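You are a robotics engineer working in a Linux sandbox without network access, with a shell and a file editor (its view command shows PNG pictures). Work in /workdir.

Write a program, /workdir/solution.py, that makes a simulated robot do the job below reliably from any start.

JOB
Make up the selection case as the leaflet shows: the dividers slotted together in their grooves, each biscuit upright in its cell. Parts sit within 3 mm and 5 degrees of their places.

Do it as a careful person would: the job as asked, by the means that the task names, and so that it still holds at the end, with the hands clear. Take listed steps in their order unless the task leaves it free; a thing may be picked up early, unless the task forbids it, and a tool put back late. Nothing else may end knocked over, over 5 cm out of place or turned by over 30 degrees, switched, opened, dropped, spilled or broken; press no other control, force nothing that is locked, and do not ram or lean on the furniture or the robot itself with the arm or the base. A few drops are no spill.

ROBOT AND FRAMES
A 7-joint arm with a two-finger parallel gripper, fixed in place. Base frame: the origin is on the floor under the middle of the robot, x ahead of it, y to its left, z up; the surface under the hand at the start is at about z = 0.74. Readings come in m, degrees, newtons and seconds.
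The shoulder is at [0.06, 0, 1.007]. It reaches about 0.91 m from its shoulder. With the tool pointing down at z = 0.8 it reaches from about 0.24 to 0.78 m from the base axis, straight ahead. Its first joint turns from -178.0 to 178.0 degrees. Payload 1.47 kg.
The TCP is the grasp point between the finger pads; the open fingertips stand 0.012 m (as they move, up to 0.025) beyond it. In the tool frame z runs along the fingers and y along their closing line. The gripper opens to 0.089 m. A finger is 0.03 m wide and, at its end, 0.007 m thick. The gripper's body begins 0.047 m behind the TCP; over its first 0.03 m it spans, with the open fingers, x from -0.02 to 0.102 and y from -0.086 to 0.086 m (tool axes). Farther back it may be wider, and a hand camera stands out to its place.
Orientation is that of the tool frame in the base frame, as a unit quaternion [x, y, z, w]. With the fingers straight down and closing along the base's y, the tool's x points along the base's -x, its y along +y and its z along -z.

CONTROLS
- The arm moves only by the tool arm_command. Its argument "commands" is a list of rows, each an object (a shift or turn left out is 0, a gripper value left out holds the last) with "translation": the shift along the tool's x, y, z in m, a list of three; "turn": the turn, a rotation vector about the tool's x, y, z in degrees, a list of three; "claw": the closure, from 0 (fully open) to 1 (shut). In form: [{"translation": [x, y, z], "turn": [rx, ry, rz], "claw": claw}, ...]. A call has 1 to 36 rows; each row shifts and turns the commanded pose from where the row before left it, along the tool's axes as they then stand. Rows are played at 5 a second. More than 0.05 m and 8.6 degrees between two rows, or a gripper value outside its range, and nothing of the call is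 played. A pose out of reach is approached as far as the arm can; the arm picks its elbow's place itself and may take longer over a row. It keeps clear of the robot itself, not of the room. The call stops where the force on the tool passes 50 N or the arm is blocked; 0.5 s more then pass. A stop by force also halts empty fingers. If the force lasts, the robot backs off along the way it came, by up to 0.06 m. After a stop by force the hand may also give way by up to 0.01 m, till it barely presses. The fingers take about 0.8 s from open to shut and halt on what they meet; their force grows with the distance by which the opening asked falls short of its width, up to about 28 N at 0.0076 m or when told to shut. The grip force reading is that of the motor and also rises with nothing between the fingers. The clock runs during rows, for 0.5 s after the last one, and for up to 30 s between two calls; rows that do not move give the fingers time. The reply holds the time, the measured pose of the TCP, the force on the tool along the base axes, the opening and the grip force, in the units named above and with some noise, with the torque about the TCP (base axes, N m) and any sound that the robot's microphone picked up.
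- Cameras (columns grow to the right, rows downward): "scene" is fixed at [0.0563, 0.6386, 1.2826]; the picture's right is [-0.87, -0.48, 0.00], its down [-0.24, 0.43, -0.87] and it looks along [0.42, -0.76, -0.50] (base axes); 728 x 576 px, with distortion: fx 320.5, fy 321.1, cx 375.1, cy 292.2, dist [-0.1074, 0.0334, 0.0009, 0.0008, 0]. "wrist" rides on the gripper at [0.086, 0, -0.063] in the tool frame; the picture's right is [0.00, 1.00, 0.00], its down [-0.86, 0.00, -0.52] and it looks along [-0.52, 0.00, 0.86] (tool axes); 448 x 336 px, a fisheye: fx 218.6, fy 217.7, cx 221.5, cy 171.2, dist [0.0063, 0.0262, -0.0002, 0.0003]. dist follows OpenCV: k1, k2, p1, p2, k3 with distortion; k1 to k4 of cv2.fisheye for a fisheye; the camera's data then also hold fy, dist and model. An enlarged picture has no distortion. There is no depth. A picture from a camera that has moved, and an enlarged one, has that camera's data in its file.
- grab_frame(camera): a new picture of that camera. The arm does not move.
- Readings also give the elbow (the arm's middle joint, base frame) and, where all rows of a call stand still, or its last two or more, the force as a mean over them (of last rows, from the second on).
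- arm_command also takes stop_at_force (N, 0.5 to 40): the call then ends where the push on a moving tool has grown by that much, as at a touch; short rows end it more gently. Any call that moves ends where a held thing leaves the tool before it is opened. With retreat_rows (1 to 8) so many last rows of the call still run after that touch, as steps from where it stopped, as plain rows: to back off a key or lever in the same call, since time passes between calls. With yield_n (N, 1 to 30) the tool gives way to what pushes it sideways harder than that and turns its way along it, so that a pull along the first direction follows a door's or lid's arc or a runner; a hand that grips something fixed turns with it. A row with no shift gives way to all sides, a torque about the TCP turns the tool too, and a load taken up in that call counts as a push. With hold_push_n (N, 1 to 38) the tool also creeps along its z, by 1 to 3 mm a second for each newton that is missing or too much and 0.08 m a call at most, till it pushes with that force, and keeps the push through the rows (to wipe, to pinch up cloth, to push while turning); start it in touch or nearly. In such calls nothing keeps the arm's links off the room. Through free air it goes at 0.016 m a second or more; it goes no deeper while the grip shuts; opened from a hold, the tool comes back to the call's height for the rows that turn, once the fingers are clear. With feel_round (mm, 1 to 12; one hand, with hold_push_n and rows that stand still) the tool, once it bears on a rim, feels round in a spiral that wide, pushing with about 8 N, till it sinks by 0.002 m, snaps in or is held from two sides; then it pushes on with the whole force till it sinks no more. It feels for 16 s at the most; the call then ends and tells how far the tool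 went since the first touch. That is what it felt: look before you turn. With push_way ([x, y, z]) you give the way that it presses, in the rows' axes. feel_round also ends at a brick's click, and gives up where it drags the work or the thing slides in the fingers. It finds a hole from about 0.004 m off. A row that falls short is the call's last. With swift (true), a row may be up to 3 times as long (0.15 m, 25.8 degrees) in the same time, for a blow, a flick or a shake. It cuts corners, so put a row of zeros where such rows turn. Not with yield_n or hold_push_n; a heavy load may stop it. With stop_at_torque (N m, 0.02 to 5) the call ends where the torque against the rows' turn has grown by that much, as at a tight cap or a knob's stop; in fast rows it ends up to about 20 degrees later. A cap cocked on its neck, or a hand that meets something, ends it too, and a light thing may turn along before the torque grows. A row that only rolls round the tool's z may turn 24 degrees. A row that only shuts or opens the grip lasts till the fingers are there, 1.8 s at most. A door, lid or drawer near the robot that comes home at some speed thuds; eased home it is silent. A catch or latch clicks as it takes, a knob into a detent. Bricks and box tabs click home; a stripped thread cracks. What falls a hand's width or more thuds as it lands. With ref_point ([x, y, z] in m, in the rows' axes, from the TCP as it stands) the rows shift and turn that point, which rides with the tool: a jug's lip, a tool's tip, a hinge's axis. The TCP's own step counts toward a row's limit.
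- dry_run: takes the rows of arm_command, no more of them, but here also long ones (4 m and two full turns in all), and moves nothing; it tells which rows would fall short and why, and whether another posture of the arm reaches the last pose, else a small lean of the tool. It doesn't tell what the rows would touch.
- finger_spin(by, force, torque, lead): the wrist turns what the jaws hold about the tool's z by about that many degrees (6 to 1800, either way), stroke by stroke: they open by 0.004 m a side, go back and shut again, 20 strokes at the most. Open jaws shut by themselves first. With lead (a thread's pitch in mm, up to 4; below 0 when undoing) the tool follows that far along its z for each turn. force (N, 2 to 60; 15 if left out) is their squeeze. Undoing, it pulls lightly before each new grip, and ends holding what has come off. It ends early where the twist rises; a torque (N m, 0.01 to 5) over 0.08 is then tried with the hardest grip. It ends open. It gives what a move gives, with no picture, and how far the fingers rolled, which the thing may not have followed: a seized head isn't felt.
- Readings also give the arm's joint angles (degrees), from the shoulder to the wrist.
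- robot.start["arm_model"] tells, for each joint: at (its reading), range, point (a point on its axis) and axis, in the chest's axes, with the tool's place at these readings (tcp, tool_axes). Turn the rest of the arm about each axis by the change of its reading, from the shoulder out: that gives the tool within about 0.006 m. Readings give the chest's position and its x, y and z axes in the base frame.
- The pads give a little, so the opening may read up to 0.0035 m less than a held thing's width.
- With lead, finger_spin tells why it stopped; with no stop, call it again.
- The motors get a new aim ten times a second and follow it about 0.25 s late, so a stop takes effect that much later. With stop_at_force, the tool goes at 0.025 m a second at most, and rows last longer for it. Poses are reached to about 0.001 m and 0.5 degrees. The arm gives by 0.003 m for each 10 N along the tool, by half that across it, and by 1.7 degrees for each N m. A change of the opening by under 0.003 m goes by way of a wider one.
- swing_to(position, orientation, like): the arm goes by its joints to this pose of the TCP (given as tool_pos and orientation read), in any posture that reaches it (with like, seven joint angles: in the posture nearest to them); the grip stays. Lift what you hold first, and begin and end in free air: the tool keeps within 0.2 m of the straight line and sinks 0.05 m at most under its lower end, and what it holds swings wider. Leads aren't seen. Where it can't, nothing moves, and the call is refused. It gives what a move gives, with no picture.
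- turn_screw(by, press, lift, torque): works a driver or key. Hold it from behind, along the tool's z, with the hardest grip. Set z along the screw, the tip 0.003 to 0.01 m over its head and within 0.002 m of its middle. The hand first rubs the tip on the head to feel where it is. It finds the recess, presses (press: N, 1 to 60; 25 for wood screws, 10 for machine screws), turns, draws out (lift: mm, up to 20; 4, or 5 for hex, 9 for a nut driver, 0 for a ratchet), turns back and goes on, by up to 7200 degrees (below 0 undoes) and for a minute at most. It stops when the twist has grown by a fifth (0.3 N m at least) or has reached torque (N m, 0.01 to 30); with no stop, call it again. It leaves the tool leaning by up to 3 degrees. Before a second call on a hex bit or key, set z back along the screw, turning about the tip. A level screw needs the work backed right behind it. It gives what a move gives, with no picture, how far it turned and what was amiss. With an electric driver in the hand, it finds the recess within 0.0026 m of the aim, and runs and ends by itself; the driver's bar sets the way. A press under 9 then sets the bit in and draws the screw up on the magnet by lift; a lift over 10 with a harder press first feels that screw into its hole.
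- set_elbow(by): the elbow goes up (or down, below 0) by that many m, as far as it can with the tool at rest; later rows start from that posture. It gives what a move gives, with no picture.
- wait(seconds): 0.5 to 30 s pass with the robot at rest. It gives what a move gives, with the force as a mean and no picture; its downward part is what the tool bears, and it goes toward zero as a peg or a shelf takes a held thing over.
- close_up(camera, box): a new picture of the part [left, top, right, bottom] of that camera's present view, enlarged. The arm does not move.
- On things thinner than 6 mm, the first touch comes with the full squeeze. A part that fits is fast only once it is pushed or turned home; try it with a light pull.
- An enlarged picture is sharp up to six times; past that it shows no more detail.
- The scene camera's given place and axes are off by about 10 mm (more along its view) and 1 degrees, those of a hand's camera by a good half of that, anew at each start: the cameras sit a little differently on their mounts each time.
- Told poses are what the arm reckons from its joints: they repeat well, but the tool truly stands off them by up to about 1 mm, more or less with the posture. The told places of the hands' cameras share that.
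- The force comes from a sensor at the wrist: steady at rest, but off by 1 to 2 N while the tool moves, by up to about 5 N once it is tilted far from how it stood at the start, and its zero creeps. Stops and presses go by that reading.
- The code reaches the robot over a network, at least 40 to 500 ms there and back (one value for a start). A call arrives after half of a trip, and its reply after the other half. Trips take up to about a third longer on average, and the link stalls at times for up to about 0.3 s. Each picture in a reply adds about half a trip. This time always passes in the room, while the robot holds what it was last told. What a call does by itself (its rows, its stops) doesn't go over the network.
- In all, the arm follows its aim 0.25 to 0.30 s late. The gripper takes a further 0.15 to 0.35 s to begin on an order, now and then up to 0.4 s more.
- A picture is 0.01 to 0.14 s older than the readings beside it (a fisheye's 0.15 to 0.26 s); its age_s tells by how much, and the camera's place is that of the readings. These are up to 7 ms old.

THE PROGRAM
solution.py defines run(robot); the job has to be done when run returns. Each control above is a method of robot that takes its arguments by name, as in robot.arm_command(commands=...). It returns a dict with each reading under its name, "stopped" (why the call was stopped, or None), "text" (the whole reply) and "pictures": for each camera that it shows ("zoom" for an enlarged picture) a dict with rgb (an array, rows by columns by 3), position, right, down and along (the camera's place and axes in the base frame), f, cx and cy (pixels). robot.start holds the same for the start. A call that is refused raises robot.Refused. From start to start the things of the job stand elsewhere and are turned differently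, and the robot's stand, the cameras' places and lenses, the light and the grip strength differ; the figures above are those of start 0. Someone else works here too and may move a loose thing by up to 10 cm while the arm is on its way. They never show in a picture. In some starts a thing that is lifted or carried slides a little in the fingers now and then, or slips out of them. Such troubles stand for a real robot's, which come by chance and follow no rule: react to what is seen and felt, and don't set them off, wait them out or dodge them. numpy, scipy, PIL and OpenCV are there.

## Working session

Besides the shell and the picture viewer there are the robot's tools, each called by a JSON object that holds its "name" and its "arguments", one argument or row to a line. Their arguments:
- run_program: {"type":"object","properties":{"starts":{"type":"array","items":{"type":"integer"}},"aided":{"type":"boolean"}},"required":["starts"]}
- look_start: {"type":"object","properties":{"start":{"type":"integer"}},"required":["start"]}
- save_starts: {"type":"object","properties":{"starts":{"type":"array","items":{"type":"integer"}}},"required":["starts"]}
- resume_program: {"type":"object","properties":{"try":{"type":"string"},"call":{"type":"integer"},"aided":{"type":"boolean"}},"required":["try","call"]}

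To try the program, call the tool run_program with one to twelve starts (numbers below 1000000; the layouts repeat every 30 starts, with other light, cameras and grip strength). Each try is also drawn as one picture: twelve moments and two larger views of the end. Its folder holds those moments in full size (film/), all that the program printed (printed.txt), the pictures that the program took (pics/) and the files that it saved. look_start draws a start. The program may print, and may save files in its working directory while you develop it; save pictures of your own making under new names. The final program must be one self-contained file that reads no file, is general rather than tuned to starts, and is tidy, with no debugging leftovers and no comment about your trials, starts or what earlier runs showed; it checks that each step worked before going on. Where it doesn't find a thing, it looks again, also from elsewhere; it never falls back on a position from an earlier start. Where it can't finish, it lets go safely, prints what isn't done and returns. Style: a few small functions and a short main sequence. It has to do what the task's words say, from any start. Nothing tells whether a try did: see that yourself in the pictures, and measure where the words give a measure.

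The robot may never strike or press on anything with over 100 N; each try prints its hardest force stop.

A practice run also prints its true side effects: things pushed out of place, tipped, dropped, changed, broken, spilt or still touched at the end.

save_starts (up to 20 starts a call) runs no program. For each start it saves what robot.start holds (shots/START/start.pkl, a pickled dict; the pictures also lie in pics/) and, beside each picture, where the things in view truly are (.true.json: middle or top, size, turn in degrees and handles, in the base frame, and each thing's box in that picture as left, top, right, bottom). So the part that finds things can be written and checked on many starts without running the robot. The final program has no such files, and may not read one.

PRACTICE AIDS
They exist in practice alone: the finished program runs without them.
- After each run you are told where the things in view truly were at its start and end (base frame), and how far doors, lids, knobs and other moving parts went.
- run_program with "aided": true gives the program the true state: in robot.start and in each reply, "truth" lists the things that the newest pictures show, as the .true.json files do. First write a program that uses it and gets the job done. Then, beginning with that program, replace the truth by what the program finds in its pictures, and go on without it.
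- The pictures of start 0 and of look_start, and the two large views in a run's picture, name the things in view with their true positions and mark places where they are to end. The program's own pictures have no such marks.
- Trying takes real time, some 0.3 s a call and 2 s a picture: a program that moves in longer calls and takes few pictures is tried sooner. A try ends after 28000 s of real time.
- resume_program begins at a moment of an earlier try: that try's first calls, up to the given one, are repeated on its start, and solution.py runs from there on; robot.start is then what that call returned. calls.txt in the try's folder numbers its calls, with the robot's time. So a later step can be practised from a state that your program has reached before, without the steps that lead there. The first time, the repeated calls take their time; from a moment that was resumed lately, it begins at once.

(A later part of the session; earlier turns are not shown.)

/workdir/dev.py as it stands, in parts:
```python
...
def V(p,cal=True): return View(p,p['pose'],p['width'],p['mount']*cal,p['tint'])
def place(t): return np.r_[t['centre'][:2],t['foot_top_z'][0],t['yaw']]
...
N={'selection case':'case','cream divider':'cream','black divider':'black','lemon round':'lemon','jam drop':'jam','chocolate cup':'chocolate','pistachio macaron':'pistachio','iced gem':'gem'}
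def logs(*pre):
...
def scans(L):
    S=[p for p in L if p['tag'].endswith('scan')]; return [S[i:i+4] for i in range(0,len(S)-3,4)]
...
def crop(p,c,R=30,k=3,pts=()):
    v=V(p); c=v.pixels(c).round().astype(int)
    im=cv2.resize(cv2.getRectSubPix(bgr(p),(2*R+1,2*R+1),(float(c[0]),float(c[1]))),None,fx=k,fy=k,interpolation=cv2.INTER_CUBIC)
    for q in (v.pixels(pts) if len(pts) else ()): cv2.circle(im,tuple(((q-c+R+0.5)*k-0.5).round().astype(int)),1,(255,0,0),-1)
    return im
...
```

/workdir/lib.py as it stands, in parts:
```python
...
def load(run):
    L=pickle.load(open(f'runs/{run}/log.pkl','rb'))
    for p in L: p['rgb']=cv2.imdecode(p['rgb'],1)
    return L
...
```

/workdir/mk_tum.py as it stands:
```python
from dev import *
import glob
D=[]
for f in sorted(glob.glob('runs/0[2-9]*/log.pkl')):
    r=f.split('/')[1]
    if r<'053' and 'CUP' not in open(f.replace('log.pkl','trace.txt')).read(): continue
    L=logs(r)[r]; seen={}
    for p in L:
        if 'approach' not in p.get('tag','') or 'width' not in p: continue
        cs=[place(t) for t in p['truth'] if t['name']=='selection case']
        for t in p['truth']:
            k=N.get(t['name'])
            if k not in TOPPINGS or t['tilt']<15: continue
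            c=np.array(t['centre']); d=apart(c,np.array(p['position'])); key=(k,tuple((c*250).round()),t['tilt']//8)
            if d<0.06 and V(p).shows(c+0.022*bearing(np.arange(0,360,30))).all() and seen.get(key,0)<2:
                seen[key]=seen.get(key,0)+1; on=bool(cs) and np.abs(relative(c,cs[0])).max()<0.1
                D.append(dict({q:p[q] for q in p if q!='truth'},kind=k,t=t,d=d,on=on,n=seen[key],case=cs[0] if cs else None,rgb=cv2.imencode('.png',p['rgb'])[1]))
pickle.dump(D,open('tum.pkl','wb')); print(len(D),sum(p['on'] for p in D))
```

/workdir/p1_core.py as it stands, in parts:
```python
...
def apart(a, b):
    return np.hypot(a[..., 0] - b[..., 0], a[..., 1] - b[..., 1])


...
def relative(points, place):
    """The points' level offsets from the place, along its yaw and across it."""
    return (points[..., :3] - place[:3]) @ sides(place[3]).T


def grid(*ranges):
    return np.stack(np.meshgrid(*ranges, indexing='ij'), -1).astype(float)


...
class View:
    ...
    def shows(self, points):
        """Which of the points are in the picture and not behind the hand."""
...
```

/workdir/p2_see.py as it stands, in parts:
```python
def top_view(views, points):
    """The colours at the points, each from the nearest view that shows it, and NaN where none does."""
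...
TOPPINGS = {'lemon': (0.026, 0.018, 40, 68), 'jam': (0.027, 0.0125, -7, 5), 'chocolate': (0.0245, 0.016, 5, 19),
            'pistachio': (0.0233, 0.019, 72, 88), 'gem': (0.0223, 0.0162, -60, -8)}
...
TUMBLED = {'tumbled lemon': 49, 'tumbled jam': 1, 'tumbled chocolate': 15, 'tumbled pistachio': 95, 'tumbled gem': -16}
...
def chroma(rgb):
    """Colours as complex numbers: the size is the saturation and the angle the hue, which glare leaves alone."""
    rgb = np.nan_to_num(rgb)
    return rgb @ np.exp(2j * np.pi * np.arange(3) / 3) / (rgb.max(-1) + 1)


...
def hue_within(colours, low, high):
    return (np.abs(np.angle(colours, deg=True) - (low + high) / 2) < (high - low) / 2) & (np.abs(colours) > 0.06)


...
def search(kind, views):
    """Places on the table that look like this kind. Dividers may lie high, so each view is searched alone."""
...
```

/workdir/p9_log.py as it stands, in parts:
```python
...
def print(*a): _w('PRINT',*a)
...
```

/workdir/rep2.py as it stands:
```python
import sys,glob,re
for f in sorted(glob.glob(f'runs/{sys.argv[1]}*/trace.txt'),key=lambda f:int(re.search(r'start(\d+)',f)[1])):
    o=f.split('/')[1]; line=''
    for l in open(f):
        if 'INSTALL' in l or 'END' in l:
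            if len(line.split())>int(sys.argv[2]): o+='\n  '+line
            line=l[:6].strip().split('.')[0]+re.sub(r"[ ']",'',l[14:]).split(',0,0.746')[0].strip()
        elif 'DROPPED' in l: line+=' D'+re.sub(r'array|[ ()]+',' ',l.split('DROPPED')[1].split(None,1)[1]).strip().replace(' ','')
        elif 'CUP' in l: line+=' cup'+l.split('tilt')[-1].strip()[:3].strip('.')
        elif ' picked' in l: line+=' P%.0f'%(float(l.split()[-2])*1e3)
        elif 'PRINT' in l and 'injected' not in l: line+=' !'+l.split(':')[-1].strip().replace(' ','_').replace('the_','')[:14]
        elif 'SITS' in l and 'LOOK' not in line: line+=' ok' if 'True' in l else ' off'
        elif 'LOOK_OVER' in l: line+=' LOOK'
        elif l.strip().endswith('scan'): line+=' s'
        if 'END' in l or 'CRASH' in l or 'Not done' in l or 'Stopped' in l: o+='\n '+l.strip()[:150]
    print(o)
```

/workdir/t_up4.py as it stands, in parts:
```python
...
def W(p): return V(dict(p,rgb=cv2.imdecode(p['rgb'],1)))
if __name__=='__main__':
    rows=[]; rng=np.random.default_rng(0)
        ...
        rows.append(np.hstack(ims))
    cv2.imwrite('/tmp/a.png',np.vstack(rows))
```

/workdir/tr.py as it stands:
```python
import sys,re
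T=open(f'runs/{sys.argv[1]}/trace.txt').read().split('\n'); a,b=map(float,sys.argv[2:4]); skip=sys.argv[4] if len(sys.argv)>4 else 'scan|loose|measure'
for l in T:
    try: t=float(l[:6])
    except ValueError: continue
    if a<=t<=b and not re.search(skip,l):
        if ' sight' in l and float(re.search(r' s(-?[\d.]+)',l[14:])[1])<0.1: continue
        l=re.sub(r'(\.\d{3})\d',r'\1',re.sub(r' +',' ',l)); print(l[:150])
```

```bash
cd /workdir; python3 rep2.py 055 4 | cut -c1-260; grep -h "lower.*,.*,.*,.*," runs/055*/trace.txt | awk 'NR%3==0' | cut -c10-100; grep -c UNWIND runs/055*/trace.txt | cut -d: -f2 | tr '\n' ' '
```

```text
055_start348
  202(jam,-1,0 P40 D[26.,22.],0,37 s P40 ok
  426(pistachio,1,-1 P40 D[10.,9.],126,21 s cup126 P40 P40 ok
  547(gem,1,1 P40 D[-5.,5.],82,19 s cup82 P39 P40 ok
 729.6 END [1.4 1.5 0.1 0.9 1.  2.1 2.3 2.1 1.5 2.  2.2 2.  1.8] tilt 2.0 cpu 30
055_start503
  233(jam,1,0 P40 P39 D[107.,-2.],180,7 s cup180 P38 cup105 P39 cup180 P40 cup82 P39 P40 ok
  488(chocolate,0,1 P40 off P38 ok
  610(pistachio,1,-1 P39 D[11.,-5.],124,21 s cup124 P39 cup82 P39 P40 ok
  800(gem,-1,-1 P40 D[-11.,4.],124,21 s cup124 P40 cup180 P40 cup105 P39 cup180 P39 cup105 P39 P40 ok LOOK !1092.6_PRINT_T
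 1092.6 END [0.4 0.4 0.4 1.  1.  1.3 1.2 0.8 0.3 0.7 1.1 0.9 0.7] tilt 0.0 cpu 33
055_start508
  285(chocolate,0,1 P40 D[-72.,-1.],133,21 s cup133 P38 cup180 P39 cup82 P39 cup180 P40 cup105 P39 cup180 P39 cup82 P38 P38 ok
  712(pistachio,1,-1 P39 D[-33.,23.],0,37 s P39 ok
  800(gem,1,1 P40 D[55.,-4.],82,13 s P40 ok
  882(gem,-1,-1 cup82 P37 P40 ok LOOK !981.4_PRINT_Th
 981.4 END [0.9 0.4 0.9 0.4 0.  0.4 1.7 0.7 1.9 2.  1.7 0.5 1.1] tilt 2.0 cpu 30
055_start509
  174(lemon,0,0 !held_thing_lef s P39 ok
  254(jam,-1,0 P39 D[5.,-2.],82,19 s cup82 P38 cup180 P39 cup105 P39 P40 !held_thing_lef s P39 ok
 989.9 PRINT Stopped: too many attempts
 991.3 PRINT Not done: jam biscuit for place (1, 0), chocolate biscuit for place (0, 1), chocolate biscuit for place (0, -1), pistachio biscuit for pla
  493(jam,1,0 s cup82 !fingers_did_no s cup82 !fingers_did_no s cup82 !fingers_did_no s cup82 !fingers_did_no s cup82 !fingers_did_no s cup82 !fingers_did_no s cup82 !fingers_did_no s cup82 !fingers_did_no s cup82 !fingers_did_no s cup82 !fingers_did_no s cup8
 991.3 END [  0.7   0.3   1.1   0.3   1.    0.5 124.9 190.2 307.8 288.1 380.2 272.5 113.3] tilt 82.0 cpu 110
055_start510
  233(jam,-1,0 P40 D[-31.,35.],0,37 s P39 ok
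  321(jam,1,0 s !felt0 P39 ok
  467(pistachio,-1,1 P39 D[-34.,-2.],0,37 s P40 ok
  627(gem,-1,-1 P39 D[38.,17.],8,39 s P38 ok LOOK
 728.0 END [0.4 0.7 1.  0.4 0.  1.7 0.5 0.7 2.6 3.  0.8 1.3 1.6] tilt 0.0 cpu 37
055_start511
  138(black,-0.5,0,90,0.746) P4 !held_thing_lef s P24 ok P4 ok P4 ok
  409(chocolate,0,1 P39 D[4.,-2.],82,19 s cup82 P41 cup180 P39 cup105 P39 cup180 P40 cup82 P39 P39 ok
  716(pistachio,-1,1 P39 D[34.,-21.],0,37 s P40 ok
  878(gem,-1,-1 P39 D[-19.,-29.],0,37 s P40 ok LOOK !978.0_PRINT_Th
 978.0 END [0.2 0.2 0.2 0.2 1.  1.2 1.1 0.9 1.2 2.2 1.9 0.5 0.5] tilt 2.0 cpu 40
055_start512
  264(jam,1,0 P39 D[3.,8.],134,21 s cup134 P39 cup180 P40 cup105 P40 P39 ok
  498(chocolate,0,-1 P40 D[-2.,3.],82,19 s cup82 P38 cup180 P40 cup105 P39 P39 ok
  782(gem,1,1 P39 D[-11.,30.],0,37 s P40 ok
  860(gem,-1,-1 s P40 ok LOOK !933.9_PRINT_Th
 933.9 END [0.2 0.8 1.  0.2 1.  0.4 1.1 1.7 1.1 0.6 0.8 1.4 1.4] tilt 0.0 cpu 36
055_start513
  102(black,0.5,0,90,0.746) P0 !held_thing_lef s P4 ok
  226(lemon,0,0 P40 D[19.,-38.],0,37 s P40 ok
 833.6 PRINT Stopped: too many attempts
 839.8 PRINT Not done: jam biscuit for place (1, 0), chocolate biscuit for place (0, 1), chocolate biscuit for place (0, -1), pistachio biscuit for pla
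  354(jam,1,0 P40 D[13.,5.],82,19 s cup82 P37 !held_thing_lef s !felt0 !felt0 cup180 P40 cup105 P39 cup180 P40 cup82 P39 cup180 P40 cup82 P39 cup180 P40 cup105 P39 P39 !too_many_attem !jam_biscuit_fo
 839.8 END [  1.2   1.    0.4   1.1   1.    0.2   1.2 185.1 208.2 221.1 261.9 218.2 191. ] tilt 0.0 cpu 48
055_start6004
  70(cream,0,0.5 P4 !held_thing_lef s P4 ok
  153(cream,0,-0.5 P24 ok P4 ok P4 ok
  278(black,-0.5,0,90,0.746) s !held_thing_lef s P4 ok
  477(jam,1,0 P40 D[3.,-3.],82,19 s cup82 P39 P40 ok
  602(chocolate,0,1 P40 D[-3.,-9.],82,19 s cup82 P36 !held_thing_lef s P40 ok
  725(chocolate,0,-1 s s s !felt0 !felt0 !felt0 !felt0 !felt0 !it_is_not_to_b
  838(pistachio,-1,1 !fingers_did_no s P40 ok
  930(gem,1,1 P39 !held_thing_lef s P39 ok
 1074.8 PRINT Not done: chocolate biscuit for place (0, -1)
  999(gem,-1,-1 P39 off P38 ok LOOK !chocolate_bisc
 1074.8 END [  0.5   1.1   0.5   0.5   0.    1.5   2.    1.  123.    1.1   0.1   0.1   2.3] tilt 0.0 cpu 91
055_start6008
  343(chocolate,0,1 P40 D[1.,-2.],82,19 s cup82 P41 P40 ok
  647(gem,1,1 P40 D[2.,-14.],82,19 s cup82 P38 cup180 P40 cup105 P39 P40 ok
  869(gem,-1,-1 P40 D[22.,-17.],0,37 s off P40 ok LOOK !994.6_PRINT_Th
 994.6 END [0.1 1.1 0.1 1.1 0.  1.  1.2 1.1 1.5 1.2 2.5 3.1 1.1] tilt 2.0 cpu 33
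 lower [ 0.4  0.2 14.8] [62.5, 50.8, -48.6, 117.7, -27.9, 52.1, 131.2]
 lower [-0.6 -0.1 14.4] [79.4, 74.3, -65.8, 118.8, 10.2, 48.0, 104.2]
 lower [-0.3 -0.5 20.4] [62.3, 78.7, -64.5, 89.9, 6.9, 59.9, 104.0]
 lower [-0.3  0.3 12.2] [42.6, 63.3, -46.9, 93.2, -25.1, 51.3, 119.5]
 lower [ 0.2 -0.4 16. ] [49.9, 78.5, -58.7, 75.5, -0.9, 63.4, 107.2]
 lower [ 0.6 -0.7 15.5] [53.2, 85.7, -67.7, 75.0, 12.0, 64.4, 100.3]
 lower [0.5 0.5 8.8] [63.0, 73.6, -63.1, 110.8, 1.9, 41.8, 105.5]
 lower [-0.2 -0.4  5.2] [71.3, 47.6, -28.8, 104.8, -20.9, 79.5, 144.9]
 lower [0.9 0.1 9.3] [68.0, 62.2, -56.6, 114.4, -12.0, 48.9, 119.5]
 lower [ 0.1 -0.  18.3] [32.4, 64.6, -45.2, 87.2, -29.3, 49.4, 117.4]
 lower [ 1.2  0.3 19.9] [52.0, 86.8, -70.6, 86.0, 16.8, 52.9, 93.3]
 lower [-0.2  0.4 10.9] [40.4, 77.9, -38.6, 51.6, -18.7, 82.6, 118.1]
 lower [-0.1 -0.  15.3] [46.6, 84.3, -56.8, 52.0, 0.3, 81.5, 110.0]
 lower [0.4 0.5 8.3] [45.8, 84.5, -55.1, 51.2, -1.1, 81.4, 111.2]
 lower [-0.3 -0.4 13.8] [29.5, 72.5, -2.5, 49.0, -49.4, 95.8, 130.2]
 lower [-0.4  0.7  4.9] [42.1, 79.6, -35.2, 46.5, -19.6, 88.5, 120.5]
3 10 7 6 2 3 8 5 4 5 
```

```bash
cd /workdir && python3 tr.py 055_start509 505 590 'loose|scan' | cut -c1-200; python3 tr.py 055_start6004 655 790 'scan|lower' | cut -c1-330; python3 - <<'E'
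from dev import *
ims=[]
for r,t0,t1,c in (('055_start6004',725,790,[0.688,-0.192,0.763]),('055_start509',505,600,[0.493,0.151,0.759])):
    for p in logs(r)[r]:
        c=np.array(c)
        if t0<p['time']<t1 and V(p).shows(c[None])[0] and apart(V(p).eye,c)<0.22:
            im=crop(p,c,36,3); cv2.putText(im,'%d %.2f'%(p['i'],apart(V(p).eye,c)),(1,12),0,.45,(0,0,255),1); ims.append(im)
while len(ims)%6: ims.append(ims[0]*0)
cv2.imwrite('/tmp/a.png',np.vstack([np.hstack(ims[i:i+6]) for i in range(0,len(ims),6)]))
E
```

```text
 523.9 top_to_left CUP 69 tumbled jam [ 0.501 0.150 0.742 175. ] s0.25 err [ 8.3 -0.1 13. ] dyaw -85.0 tilt 82
 533.2 lower [ 5.7 0.3 20.4] [0.1, 0.1, 1.3]
 537.3 lower [ 5.3 0.1 25. ] [0.0, -0.4, 0.7]
 540.8 PRINT jam biscuit for place (1, 0): the fingers did not get hold of it
 565.6 top_to_left CUP 74 tumbled jam [ 0.501 0.151 0.742 175. ] s0.25 err [ 8.3 0.4 13. ] dyaw -85.0 tilt 82
 573.9 lower [ 5.2 -0.8 20.6] [0.1, 0.0, 1.0]
 577.8 lower [ 5.2 -0.8 24.9] [0.4, 0.0, 0.5]
 582.0 lower [ 5.3 -0.7 25.1] [0.0, -0.3, 0.5]
 585.5 PRINT jam biscuit for place (1, 0): the fingers did not get hold of it
 663.5 picked [ 0.522 0.084 0.797 90.972 -0.083 -0.242] 0.035 6.5
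 664.7 spot [ 0.664 -0.134 0.74 0. ]
 668.9 STOP stopped in row 18: the held thing left the tool; the commanded pose is now the m [0.601, -0.027, 0.848] 0.032
 670.5 PRINT chocolate biscuit for place (0, 1): stopped in row 18: the held thing left the tool; the commanded pose is now the measured one
 672.9 UNWIND [ 0.61 -0.12 1.06 -10.42 34.53 0.48] [40.6, -9.4, -51.4, 122.8, -11.7, 28.9, 6.4]
 685.5 loose cho(0.40,-0.01)0.39 pis(0.65,-0.21)0.54 pis(0.75,-0.28)0.48 gem(0.58,-0.16)0.55 gem(0.51,-0.17)0.53
 696.1 sight 114 chocolate [ 0.399 -0.012 0.742 0. ] s0.60 err [-0.2 -0.2 2. ] dyaw 0.0 tilt 0
 697.9 tri 115 chocolate [ 0.399 -0.012 0.740 0. ] s0.54 err [-0.4 -0.4 0.5] dyaw 0.0 tilt 0
 708.1 picked [ 0.399 -0.012 0.779 89.837 -0.000 0.162] 0.040 16.2
 711.9 measure 117 install case [ 0.581 0.084 0.74 91.1 ] s0.37 err [-0.5 -0.6 0. ] dyaw 0.1 tilt 0
 718.9 stood [ 0.2 -0.3 1.8]
 723.6 sight 118 chocolate [0.519 0.083 0.746 0. ] s0.60 err [-0.7 -1. 0. ] dyaw 0.0 tilt 0
 725.4 measure 119 approach case [ 0.581 0.084 0.74 91. ] s0.38 err [-0.7 -0.7 0. ] dyaw 0.0 tilt 0
 725.4 tri 119 chocolate [0.519 0.083 0.746 0. ] s0.48 err [-0.7 -0.9 0.7] dyaw 0.0 tilt 0
 725.4 SITS True chocolate [-0.1 0. 0.7] s0.48
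 725.4 INSTALL ('chocolate', 0, -1, 0, 0.746)
 736.2 loose pis(0.65,-0.21)0.54 pis(0.75,-0.28)0.48 gem(0.58,-0.16)0.53 gem(0.51,-0.17)0.53
 750.2 loose pis(0.75,-0.28)0.49 pis(0.65,-0.21)0.47 gem(0.58,-0.16)0.53 gem(0.51,-0.17)0.53
 764.2 loose pis(0.65,-0.21)0.55 pis(0.75,-0.28)0.48 gem(0.51,-0.17)0.55 gem(0.58,-0.16)0.53
 783.6 PRINT FELT: felt0
```

View /tmp/a.png

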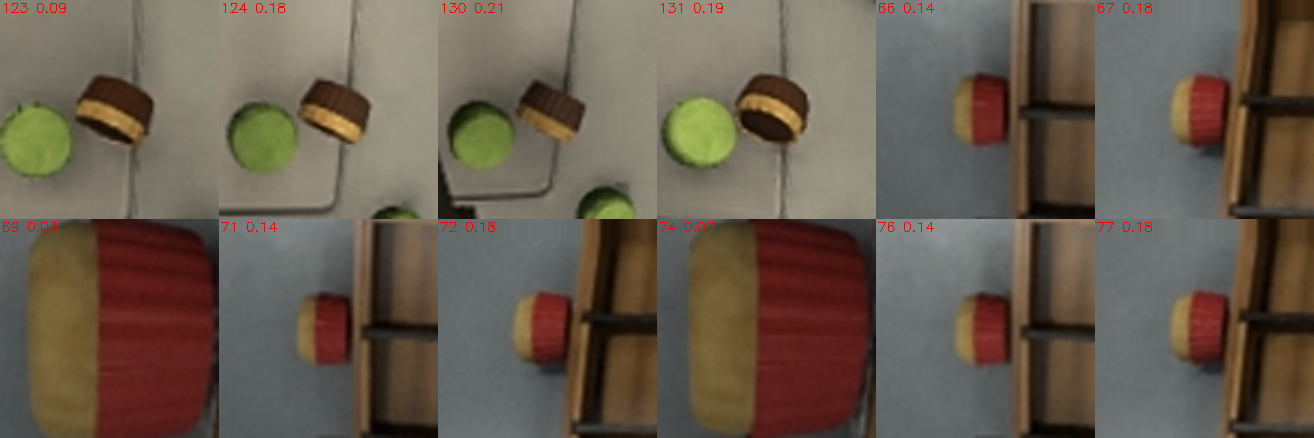

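```bash
cd /workdir && cat > mk_sv.py <<'E'
from dev import *
import glob
from multiprocessing import Pool
def one(f):
    r=f.split('/')[1]; out=[]; seen={}
    if r<'053' and 'CUP' not in open(f.replace('log.pkl','trace.txt')).read(): return []
    for S in scans(logs(r)[r]):
        if 'width' not in S[0]: continue
        T={tuple(t['centre']):t for p in S for t in p['truth']}; cs=[place(t) for t in T.values() if t['name']=='selection case']; W=None
        for c,t in T.items():
            k=N.get(t['name']); key=(k,tuple((np.array(c)*200).round()),round(S[0]['pose'][1],2))
            if k in TOPPINGS and t['tilt']>30 and key not in seen:
                seen[key]=1; W=W or [V(p) for p in S]
                plane=np.r_[c[:2],0.742]+grid(*[np.arange(-.05,.0499,.001)]*2,[0.025])[:,:,0]
                out.append(dict(run=r,kind=k,tilt=t['tilt'],on=np.abs(relative(np.array(c),cs[0])).max()<0.1,rgb=np.nan_to_num(top_view(W,plane)),near=False))
    return out
if __name__=='__main__':
    with Pool(2) as P: O=sum(P.map(one,sorted(glob.glob('runs/0[2-9]*/log.pkl'))),[])
    from t_tum import D
    for p in D:
        plane=np.r_[p['t']['centre'][:2],0.742]+grid(*[np.arange(-.05,.0499,.001)]*2,[0.025])[:,:,0]
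        if p['t']['tilt']>30: O.append(dict(run=p['run'],kind=p['kind'],tilt=p['t']['tilt'],on=p['on'],rgb=np.nan_to_num(top_view([V(p)],plane)),near=True))
    pickle.dump(O,open('cupmaps.pkl','wb')); print(len(O))
E
python3 mk_tum.py; python3 mk_sv.py; cat > t_cm.py <<'E'
from dev import *
O=pickle.load(open('cupmaps.pkl','rb')); P=grid(*[np.arange(-.05,.0499,.001)]*2)
def mask0(k,rgb):
    colour = chroma(cv2.blur(rgb, (3, 3))) / np.exp(1j * np.radians(TUMBLED['tumbled '+k]))
    alike = (np.abs(np.angle(colour, deg=True)) < 7) & (np.abs(colour) > 0.11)
    return [ndimage.binary_opening(ndimage.binary_closing(alike), iterations=4)]
def found(masks):
    for m in masks:
        labels,count=ndimage.label(m)
        for patch in (labels == label + 1 for label in range(count)):
            narrow, broad = np.sqrt(np.linalg.eigvalsh(np.cov(P[patch].T)))
            if narrow > 0.0035 and 0.007 < broad < 0.015 and np.hypot(*P[patch].mean(0))<0.016: return True
    return False
def test(mask,show=None):
    ims=[]
    for k in TOPPINGS:
        o=[k]
        for near in (False,True):
            for on in (False,True):
                S=[p for p in O if (p['kind'],p['near'],p['on'])==(k,near,on)]; R=[found(mask(k,p['rgb'])) for p in S]; o.append('%s%s %d/%d'%('near' if near else 'far','-on'*int(on),sum(R),len(R)))
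                for p in [p for p,r in zip(S,R) if not r][:9]:
                    im=(255*(p['rgb']/p['rgb'].max())**.8).astype(np.uint8)[...,::-1].copy(); m=mask(k,p['rgb'])[0]; im[m&~ndimage.binary_erosion(m)]=(255,0,0); ims.append(cv2.resize(im,None,fx=1.2,fy=1.2))
        print(*o,sep='  ')
    while len(ims)%11: ims.append(ims[0]*0)
    if ims: cv2.imwrite('/tmp/a.png',np.vstack([np.hstack(ims[i:i+11]) for i in range(0,len(ims),11)]))
if __name__=='__main__': test(mask0)
E
python3 t_cm.py
```

```text
287 124
469
lemon  far 2/2  far-on 30/30  near 8/8  near-on 28/28
jam  far 17/17  far-on 14/24  near 50/50  near-on 27/27
chocolate  far 11/17  far-on 20/34  near 33/40  near-on 26/28
pistachio  far 15/15  far-on 16/17  near 29/29  near-on 19/19
gem  far 11/11  far-on 19/19  near 32/32  near-on 22/22
```

View /tmp/a.png

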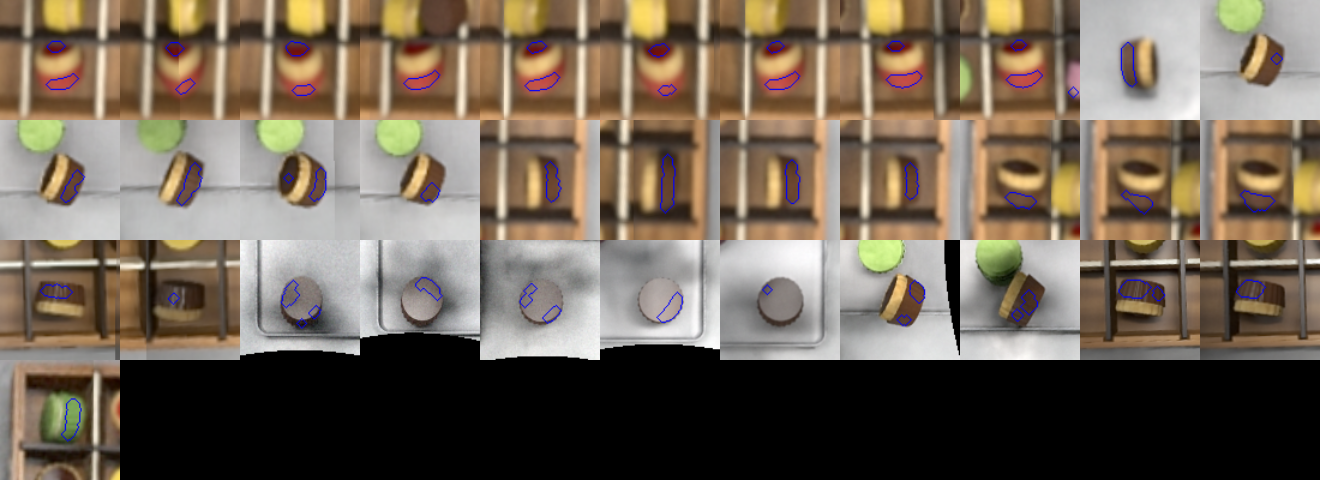

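```bash
cd /workdir && cat > t_cm2.py <<'E'
from t_cm import *
H={'lemon':[(42,56)],'jam':[(-7,10)],'chocolate':[(-4,29),(8,22)],'pistachio':[(86,104)],'gem':[(-24,-8)]}
def mask(k,rgb):
    colour = chroma(cv2.blur(rgb, (3, 3)))
    return [ndimage.binary_opening(ndimage.binary_fill_holes(ndimage.binary_closing(hue_within(colour,*h))), iterations=4) for h in H[k]]
test(mask)
E
python3 t_cm2.py
```

```text
lemon  far 2/2  far-on 30/30  near 8/8  near-on 28/28
jam  far 17/17  far-on 15/24  near 50/50  near-on 27/27
chocolate  far 17/17  far-on 19/34  near 40/40  near-on 25/28
pistachio  far 15/15  far-on 17/17  near 29/29  near-on 19/19
gem  far 11/11  far-on 19/19  near 32/32  near-on 22/22
```

View /tmp/a.png

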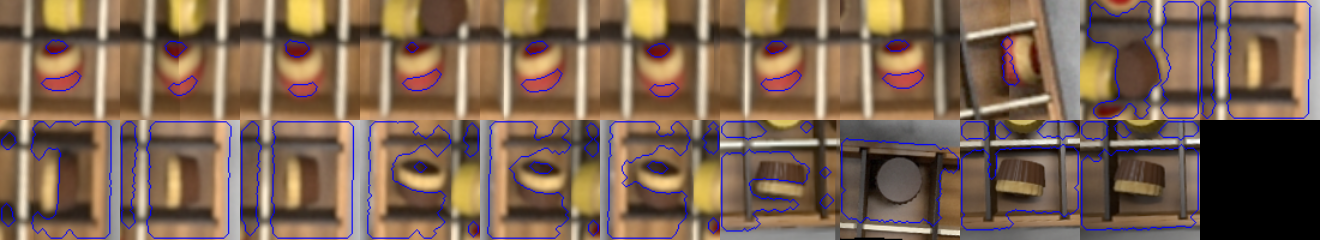

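```bash
cd /workdir && cat > t_end.py <<'E'
import glob,re,numpy as np,sys
np.set_printoptions(suppress=True,precision=2,linewidth=200)
A=[];F=[]
for f in sorted(sum((glob.glob(f'runs/{r}*/trace.txt') for r in sys.argv[1:]),[])):
    s=[];first=None;L=[];look=False
    for l in open(f):
        m=re.search(r'SITS (\w+) (\w+) \[(.*?)\]',l)
        if 'LOOK_OVER' in l: look=True
        if 'INSTALL' in l: first=True
        if m and m[2] not in('cream','black'):
            v=np.array(m[3].split(),float)
            if look: L.append(v); continue
            if first and np.hypot(*v[:2])<5: F.append(v)
            first=False
            if m[1]=='True': s.append(v)
        if ' END ' in l and len(s)==9 and len(L)>=9:
            e=np.array(re.search(r'\[(.*?)\]',l)[1].split(),float)[4:]
            for i in range(9):
                A.append((np.hypot(*s[i][:2]),np.hypot(*L[i][:2]),e[i],i))
                if 2.4<e[i]: print(f[5:-10],i,s[i],L[i],e[i],len(L))
A=np.array(A);F=np.array(F); print(len(A),np.percentile(A[:,:3],[50,90,99,100],axis=0),'rms',np.sqrt((A[:,:3]**2).mean(0)))
print('first',np.percentile(np.hypot(*F.T[:2]),[50,75,90,95,99]))
for i in range(9): print(i,np.sqrt((A[A[:,3]==i,:3]**2).mean(0)))
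E
python3 t_end.py 050 051 054 055
```

```text
054_start503 7 [-1.1  1.1 -0.4] [-1.   0.8  0. ] 2.7 9
055_start510 4 [ 0.4 -1.5 -0.7] [ 0.2 -2.2  0. ] 2.6 10
055_start510 5 [ 0.9 -1.8  2.3] [ 0.5 -1.6  0. ] 3.0 10
055_start6008 6 [1.2 1.1 2.1] [1.5 0.2 0. ] 2.5 9
055_start6008 7 [-1.6  0.9 -1.4] [-1.7  0.9  0. ] 3.1 9
333 [[0.8  0.86 1.  ]
 [1.55 1.61 1.9 ]
 [2.01 2.28 2.57]
 [2.12 2.38 3.1 ]] rms [0.97 1.04 1.19]
first [0.82 1.17 1.63 2.   2.49]
0 [1.01 0.96 1.01]
1 [1.   1.09 1.21]
2 [0.93 0.92 1.15]
3 [0.75 0.84 1.07]
4 [0.88 0.97 1.22]
5 [1.11 1.28 1.34]
6 [0.98 1.07 1.27]
7 [1.07 1.17 1.37]
8 [0.97 0.93 1.06]
```

```bash
cd /workdir && cat > t_mv.py <<'E'
from dev import *
for r,L in logs(*sys.argv[1:]).items():
    last={}
    for p in L:
        for t in p['truth']:
            if t['name'] in('baking tray','selection case','divider rack'):
                c=np.array(t['centre']); o=last.get(t['name'])
                if o and np.linalg.norm(c-o[0])>0.0025: print(r,t['name'],round(o[1]),round(p['time']),(c-o[0])*1e3)
                last[t['name']]=(c,p['time'])
E
python3 t_mv.py 055_start503 055_start511 055_start508 054_start6001; python3 tr.py 055_start511 470 650 'loose|scan|sight' | cut -c1-170
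```

```text
055_start503 baking tray 355 388 [ 7. -1.  0.]
055_start503 baking tray 704 735 [7. 1. 0.]
055_start503 baking tray 1008 1046 [-3.  0.  0.]
055_start511 baking tray 500 540 [4. 4. 0.]
055_start511 baking tray 613 646 [6. 1. 0.]
055_start508 baking tray 376 417 [ 6. -3.  0.]
055_start508 baking tray 546 576 [-4. -1.  0.]
054_start6001 baking tray 809 849 [3. 0. 0.]
054_start6001 baking tray 849 885 [ 2. -6.  0.]
 470.4 lower [0.1 0.2 2.4] [0.4, 0.1, 0.9]
 474.4 lower [0.8 2.1 4.3] [-0.1, 0.3, 1.5]
 478.7 picked [ 0.533 0.266 0.793 -3.320 0.448 0.356] 0.041 22.7
 480.0 spot [ 0.544 -0.062 0.74 0. ]
 484.5 SET_DOWN
 489.3 lower [ 0.6 -0.3 17.2] [41.5, 42.1, -27.5, 112.0, -46.2, 62.5, 141.3]
 500.4 top_to_left CUP 79 tumbled chocolate [ 0.552 -0.059 0.74 100. ] s0.25 err [ 0.6 -0.8 -4. ] dyaw 83.0 tilt 180
 510.6 lower [-0. 0.2 -0.9] [0.5, -0.5, 0.7]
 514.3 picked [ 0.553 -0.064 0.771 -80.268 -14.921 0.047] 0.039 20.5
 514.3 spot [ 0.544 -0.062 0.74 0. ]
 518.3 SET_DOWN
 523.4 lower [ 0.7 -0.2 13.4] [60.8, 53.6, -48.9, 113.8, -25.6, 52.3, 128.4]
 530.1 UNWIND [ 0.5 -0.28 1.13 -89.99 62.16 0.18] [93.9, 17.4, -113.6, 117.3, -51.7, 58.1, 96.6]
 540.1 top_to_left CUP 80 tumbled chocolate [ 0.544 -0.057 0.74 90. ] s0.25 err [-1. 2.7 2. ] dyaw 87.0 tilt 105
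 549.2 lower [ 0.2 -0.4 -0.2] [0.1, -0.4, 0.0]
 552.9 picked [ 0.544 -0.053 0.771 89.588 -14.862 0.027] 0.039 17.2
 552.9 spot [ 0.544 -0.062 0.74 0. ]
 560.1 SET_DOWN
 565.7 lower [0.9 0.1 9.3] [68.0, 62.2, -56.6, 114.4, -12.0, 48.9, 119.5]
 572.6 UNWIND [ 0.5 -0.28 1.13 -89.89 61.87 0.03] [81.4, 32.7, -108.7, 119.4, -33.6, 47.9, 85.3]
 582.7 top_to_left CUP 81 tumbled chocolate [ 0.538 -0.045 0.74 130. ] s0.25 err [-4.4 5.8 -4. ] dyaw -61.0 tilt 180
 590.8 lower [ 0.1 -0.3 -0.4] [0.2, 0.3, 0.2]
 594.5 picked [ 0.541 -0.048 0.771 -49.607 -14.913 -0.055] 0.039 21.6
 594.5 spot [ 0.544 -0.062 0.74 0. ]
 598.6 SET_DOWN
 604.0 lower [ 0.3 -0.3 9.2] [31.5, 41.1, -16.1, 110.5, -52.8, 67.4, 145.7]
 613.2 top_to_left CUP 82 tumbled chocolate [ 0.543 -0.046 0.74 95. ] s0.25 err [-0.1 9.5 7. ] dyaw -89.0 tilt 82
 623.6 lower [ 0.1 0.2 -1. ] [0.2, -0.3, 0.2]
 627.3 picked [ 0.544 -0.050 0.770 -90.080 -14.461 -0.010] 0.038 16.6
 627.3 spot [ 0.544 -0.062 0.74 0. ]
 631.1 SET_DOWN
 636.5 lower [-0.3 0.1 13.2] [46.5, 44.6, -32.8, 112.4, -42.4, 59.8, 139.5]
```

```bash
cd /workdir && wc -l p1_core.py p2_see.py p3_plan.py p4_job.py && cat p1_core.py
```

```text
  141 p1_core.py
  347 p2_see.py
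  361 p3_plan.py
  378 p4_job.py
 1227 total
"""Makes up the selection case: two cream dividers, two black ones across them, then nine biscuits.

A hand pose is (x, y, z, heading, lean, roll): the TCP, the bearing of the camera's side of the hand, the
tilt of the fingers toward that bearing and their tilt across it. The place of a thing is (x, y, z, yaw),
with z at its foot. Lengths are in metres, angles in degrees.
"""
import contextlib
import itertools
from collections import namedtuple

import cv2
import numpy as np
from scipy import ndimage
from scipy.optimize import least_squares
from scipy.spatial.transform import Rotation

TABLE = 0.74
CASE_HALF, CASE_HEIGHT, CASE_FLOOR, PITCH = 0.1, 0.03, TABLE + 0.006, 0.062
DIVIDER_LENGTH, DIVIDER_THICK, DIVIDER_HEIGHT, RACK_FLOOR = 0.189, 0.004, 0.024, TABLE + 0.008
LEAFLET_HALF, LEAFLET_HEIGHT, LEAFLET_SLANT = 0.21, 0.265, 27
BISCUIT_RADIUS, BISCUIT_HEIGHT = 0.0205, 0.027
BENCH_MIDDLE, BENCH_SPAN = np.array([0.6, 0.1, TABLE, 0.0]), (0.38, 0.54, 0)
OPEN, TRAVEL_HEIGHT, RAKING_LEAN, FORBIDDEN, SEEN = 0.089, 0.825, 40, 1000, 0.16
SHOULDER, CAMERA_ON_HAND = np.array([0.06, 0.0, 1.007]), np.array([0.086, 0.0, -0.063])
REST, EASY_JOINTS = np.array([0.5, -0.1, 1.02, 90, 0, 0]), [-12, 0, 0, 105, 0, 70, -102]
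FINGERS_DOWN = np.diag([1.0, -1.0, -1.0])
Z = np.array([0.0, 0.0, 1.0])

# The leaflet's steps. Places are in cells from the middle of the case, along its labelled wall and across it.
Part = namedtuple('Part', 'kind along across turn foot', defaults=[0, CASE_FLOOR])
PARTS = [Part('cream', 0, 0.5), Part('cream', 0, -0.5), Part('black', 0.5, 0, 90), Part('black', -0.5, 0, 90),
         Part('lemon', 0, 0), Part('jam', -1, 0), Part('jam', 1, 0), Part('chocolate', 0, 1), Part('chocolate', 0, -1),
         Part('pistachio', -1, 1), Part('pistachio', 1, -1), Part('gem', 1, 1), Part('gem', -1, -1)]
CASE_WALLS = [wall for out in (-1.55, -1.4, 1.4, 1.55) for wall in (Part('black', 0, out), Part('black', out, 0, 90))]
Thing = namedtuple('Thing', 'kind place score')


class Trouble(Exception):
    """A step did not go as it should."""


class OutOfReach(Trouble):
    """No pose of the hand gets to a place."""


class EmptyHanded(Trouble):
    """The fingers shut on nothing."""


class Missing(Trouble):
    """A part is nowhere to be seen."""


# ---------------------------------------------------------------- geometry

def wrap(angle, period=360):
    return (angle + period / 2) % period - period / 2


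def bearing(angle):
    """The level unit vector at this angle from the base's x."""
    angle = np.radians(angle)
    return np.stack([np.cos(angle), np.sin(angle), np.zeros_like(angle)], -1)


def apart(a, b):
    return np.hypot(a[..., 0] - b[..., 0], a[..., 1] - b[..., 1])


def sides(yaw):
    """The level unit vectors along this yaw and across it."""
    return bearing(yaw + np.array([0, 90]))


def relative(points, place):
    """The points' level offsets from the place, along its yaw and across it."""
    return (points[..., :3] - place[:3]) @ sides(place[3]).T


def grid(*ranges):
    return np.stack(np.meshgrid(*ranges, indexing='ij'), -1).astype(float)


def axes(pose):
    """The tool's axes, as columns, for one hand pose or many."""
    angles = np.asarray(pose)[..., [3, 5, 4]] * [1, 1, -1]
    return Rotation.from_euler('ZXY', angles, degrees=True).as_matrix() @ FINGERS_DOWN


def shifted(pose, shift):
    return np.concatenate([pose[..., :3] + shift, pose[..., 3:]], -1)


def fingertip(opening):
    """How far the fingertips stand beyond the TCP; they swing on links."""
    return np.sqrt(0.055 ** 2 - (opening / 2 - 0.009) ** 2) - 0.03


# ---------------------------------------------------------------- pictures

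class View:
    """A picture of the wrist camera, read at points of the room."""

    def __init__(self, picture, pose, opening, mount, tint):
        self.picture, self.pose, self.opening = picture, pose, opening
        self.rgb = np.minimum(picture['rgb'] / tint, 255 / tint.max()).astype(np.float32)
        self.rgb += 3 * np.maximum(self.rgb.min(-1, keepdims=True) - 230 / tint.max(), 0)  # what burns out is brighter
        self.remount(mount)

    def remount(self, mount):
        """Corrects the told camera by a shift and a turn in its own axes."""
        told = np.stack([self.picture[key] for key in ('right', 'down', 'along')], 1)
        self.eye = self.pose[:3] + axes(self.pose) @ CAMERA_ON_HAND + told @ mount[:3]
        self.axes = told @ Rotation.from_rotvec(mount[3:]).as_matrix()

    def pixels(self, points):
        rays = (points - self.eye) @ self.axes
        off_axis = np.hypot(rays[..., :1], rays[..., 1:2]) + 1e-12
        angle = np.arctan2(off_axis, rays[..., 2:])
        flat = rays[..., :2] / off_axis * angle * np.polyval([*self.picture['dist'][::-1], 1], angle ** 2)
        return flat * [self.picture['f'], self.picture['fy']] + [self.picture['cx'], self.picture['cy']]

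    def colours(self, points):
        where = np.moveaxis(self.pixels(points), -1, 0)[::-1]
        return np.stack([ndimage.map_coordinates(self.rgb[..., k], where, order=1, mode='nearest')
                         for k in range(3)], -1)

    def shows(self, points):
        """Which of the points are in the picture and not behind the hand."""
        half = np.array(self.rgb.shape[1::-1]) / 2
        offset = self.pixels(points) - half
        shown = (np.abs(offset) < half - 3).all(-1) & (np.linalg.norm(offset, axis=-1) < 1.04 * half[0])
        tool = axes(self.pose)
        eye, rays = (self.eye - self.pose[:3]) @ tool, (points - self.eye) @ tool
        slope = rays / np.maximum(-rays[..., :1], 1e-6)
        shown &= eye[2] + slope[..., 2] * (eye[0] - 0.04) > -0.044
        for face in (0.016, 0.008, 0.0, -0.008, -0.016):
            hit = eye + slope * (eye[0] - face)
            up, out = fingertip(self.opening) - hit[..., 2], np.abs(hit[..., 1]) - self.opening / 2
            shown &= (up < -0.003) | (out < -0.003) | (out > np.interp(up, [0, 0.03, 0.06], [0.01, 0.02, 0.06]))
        return shown
```

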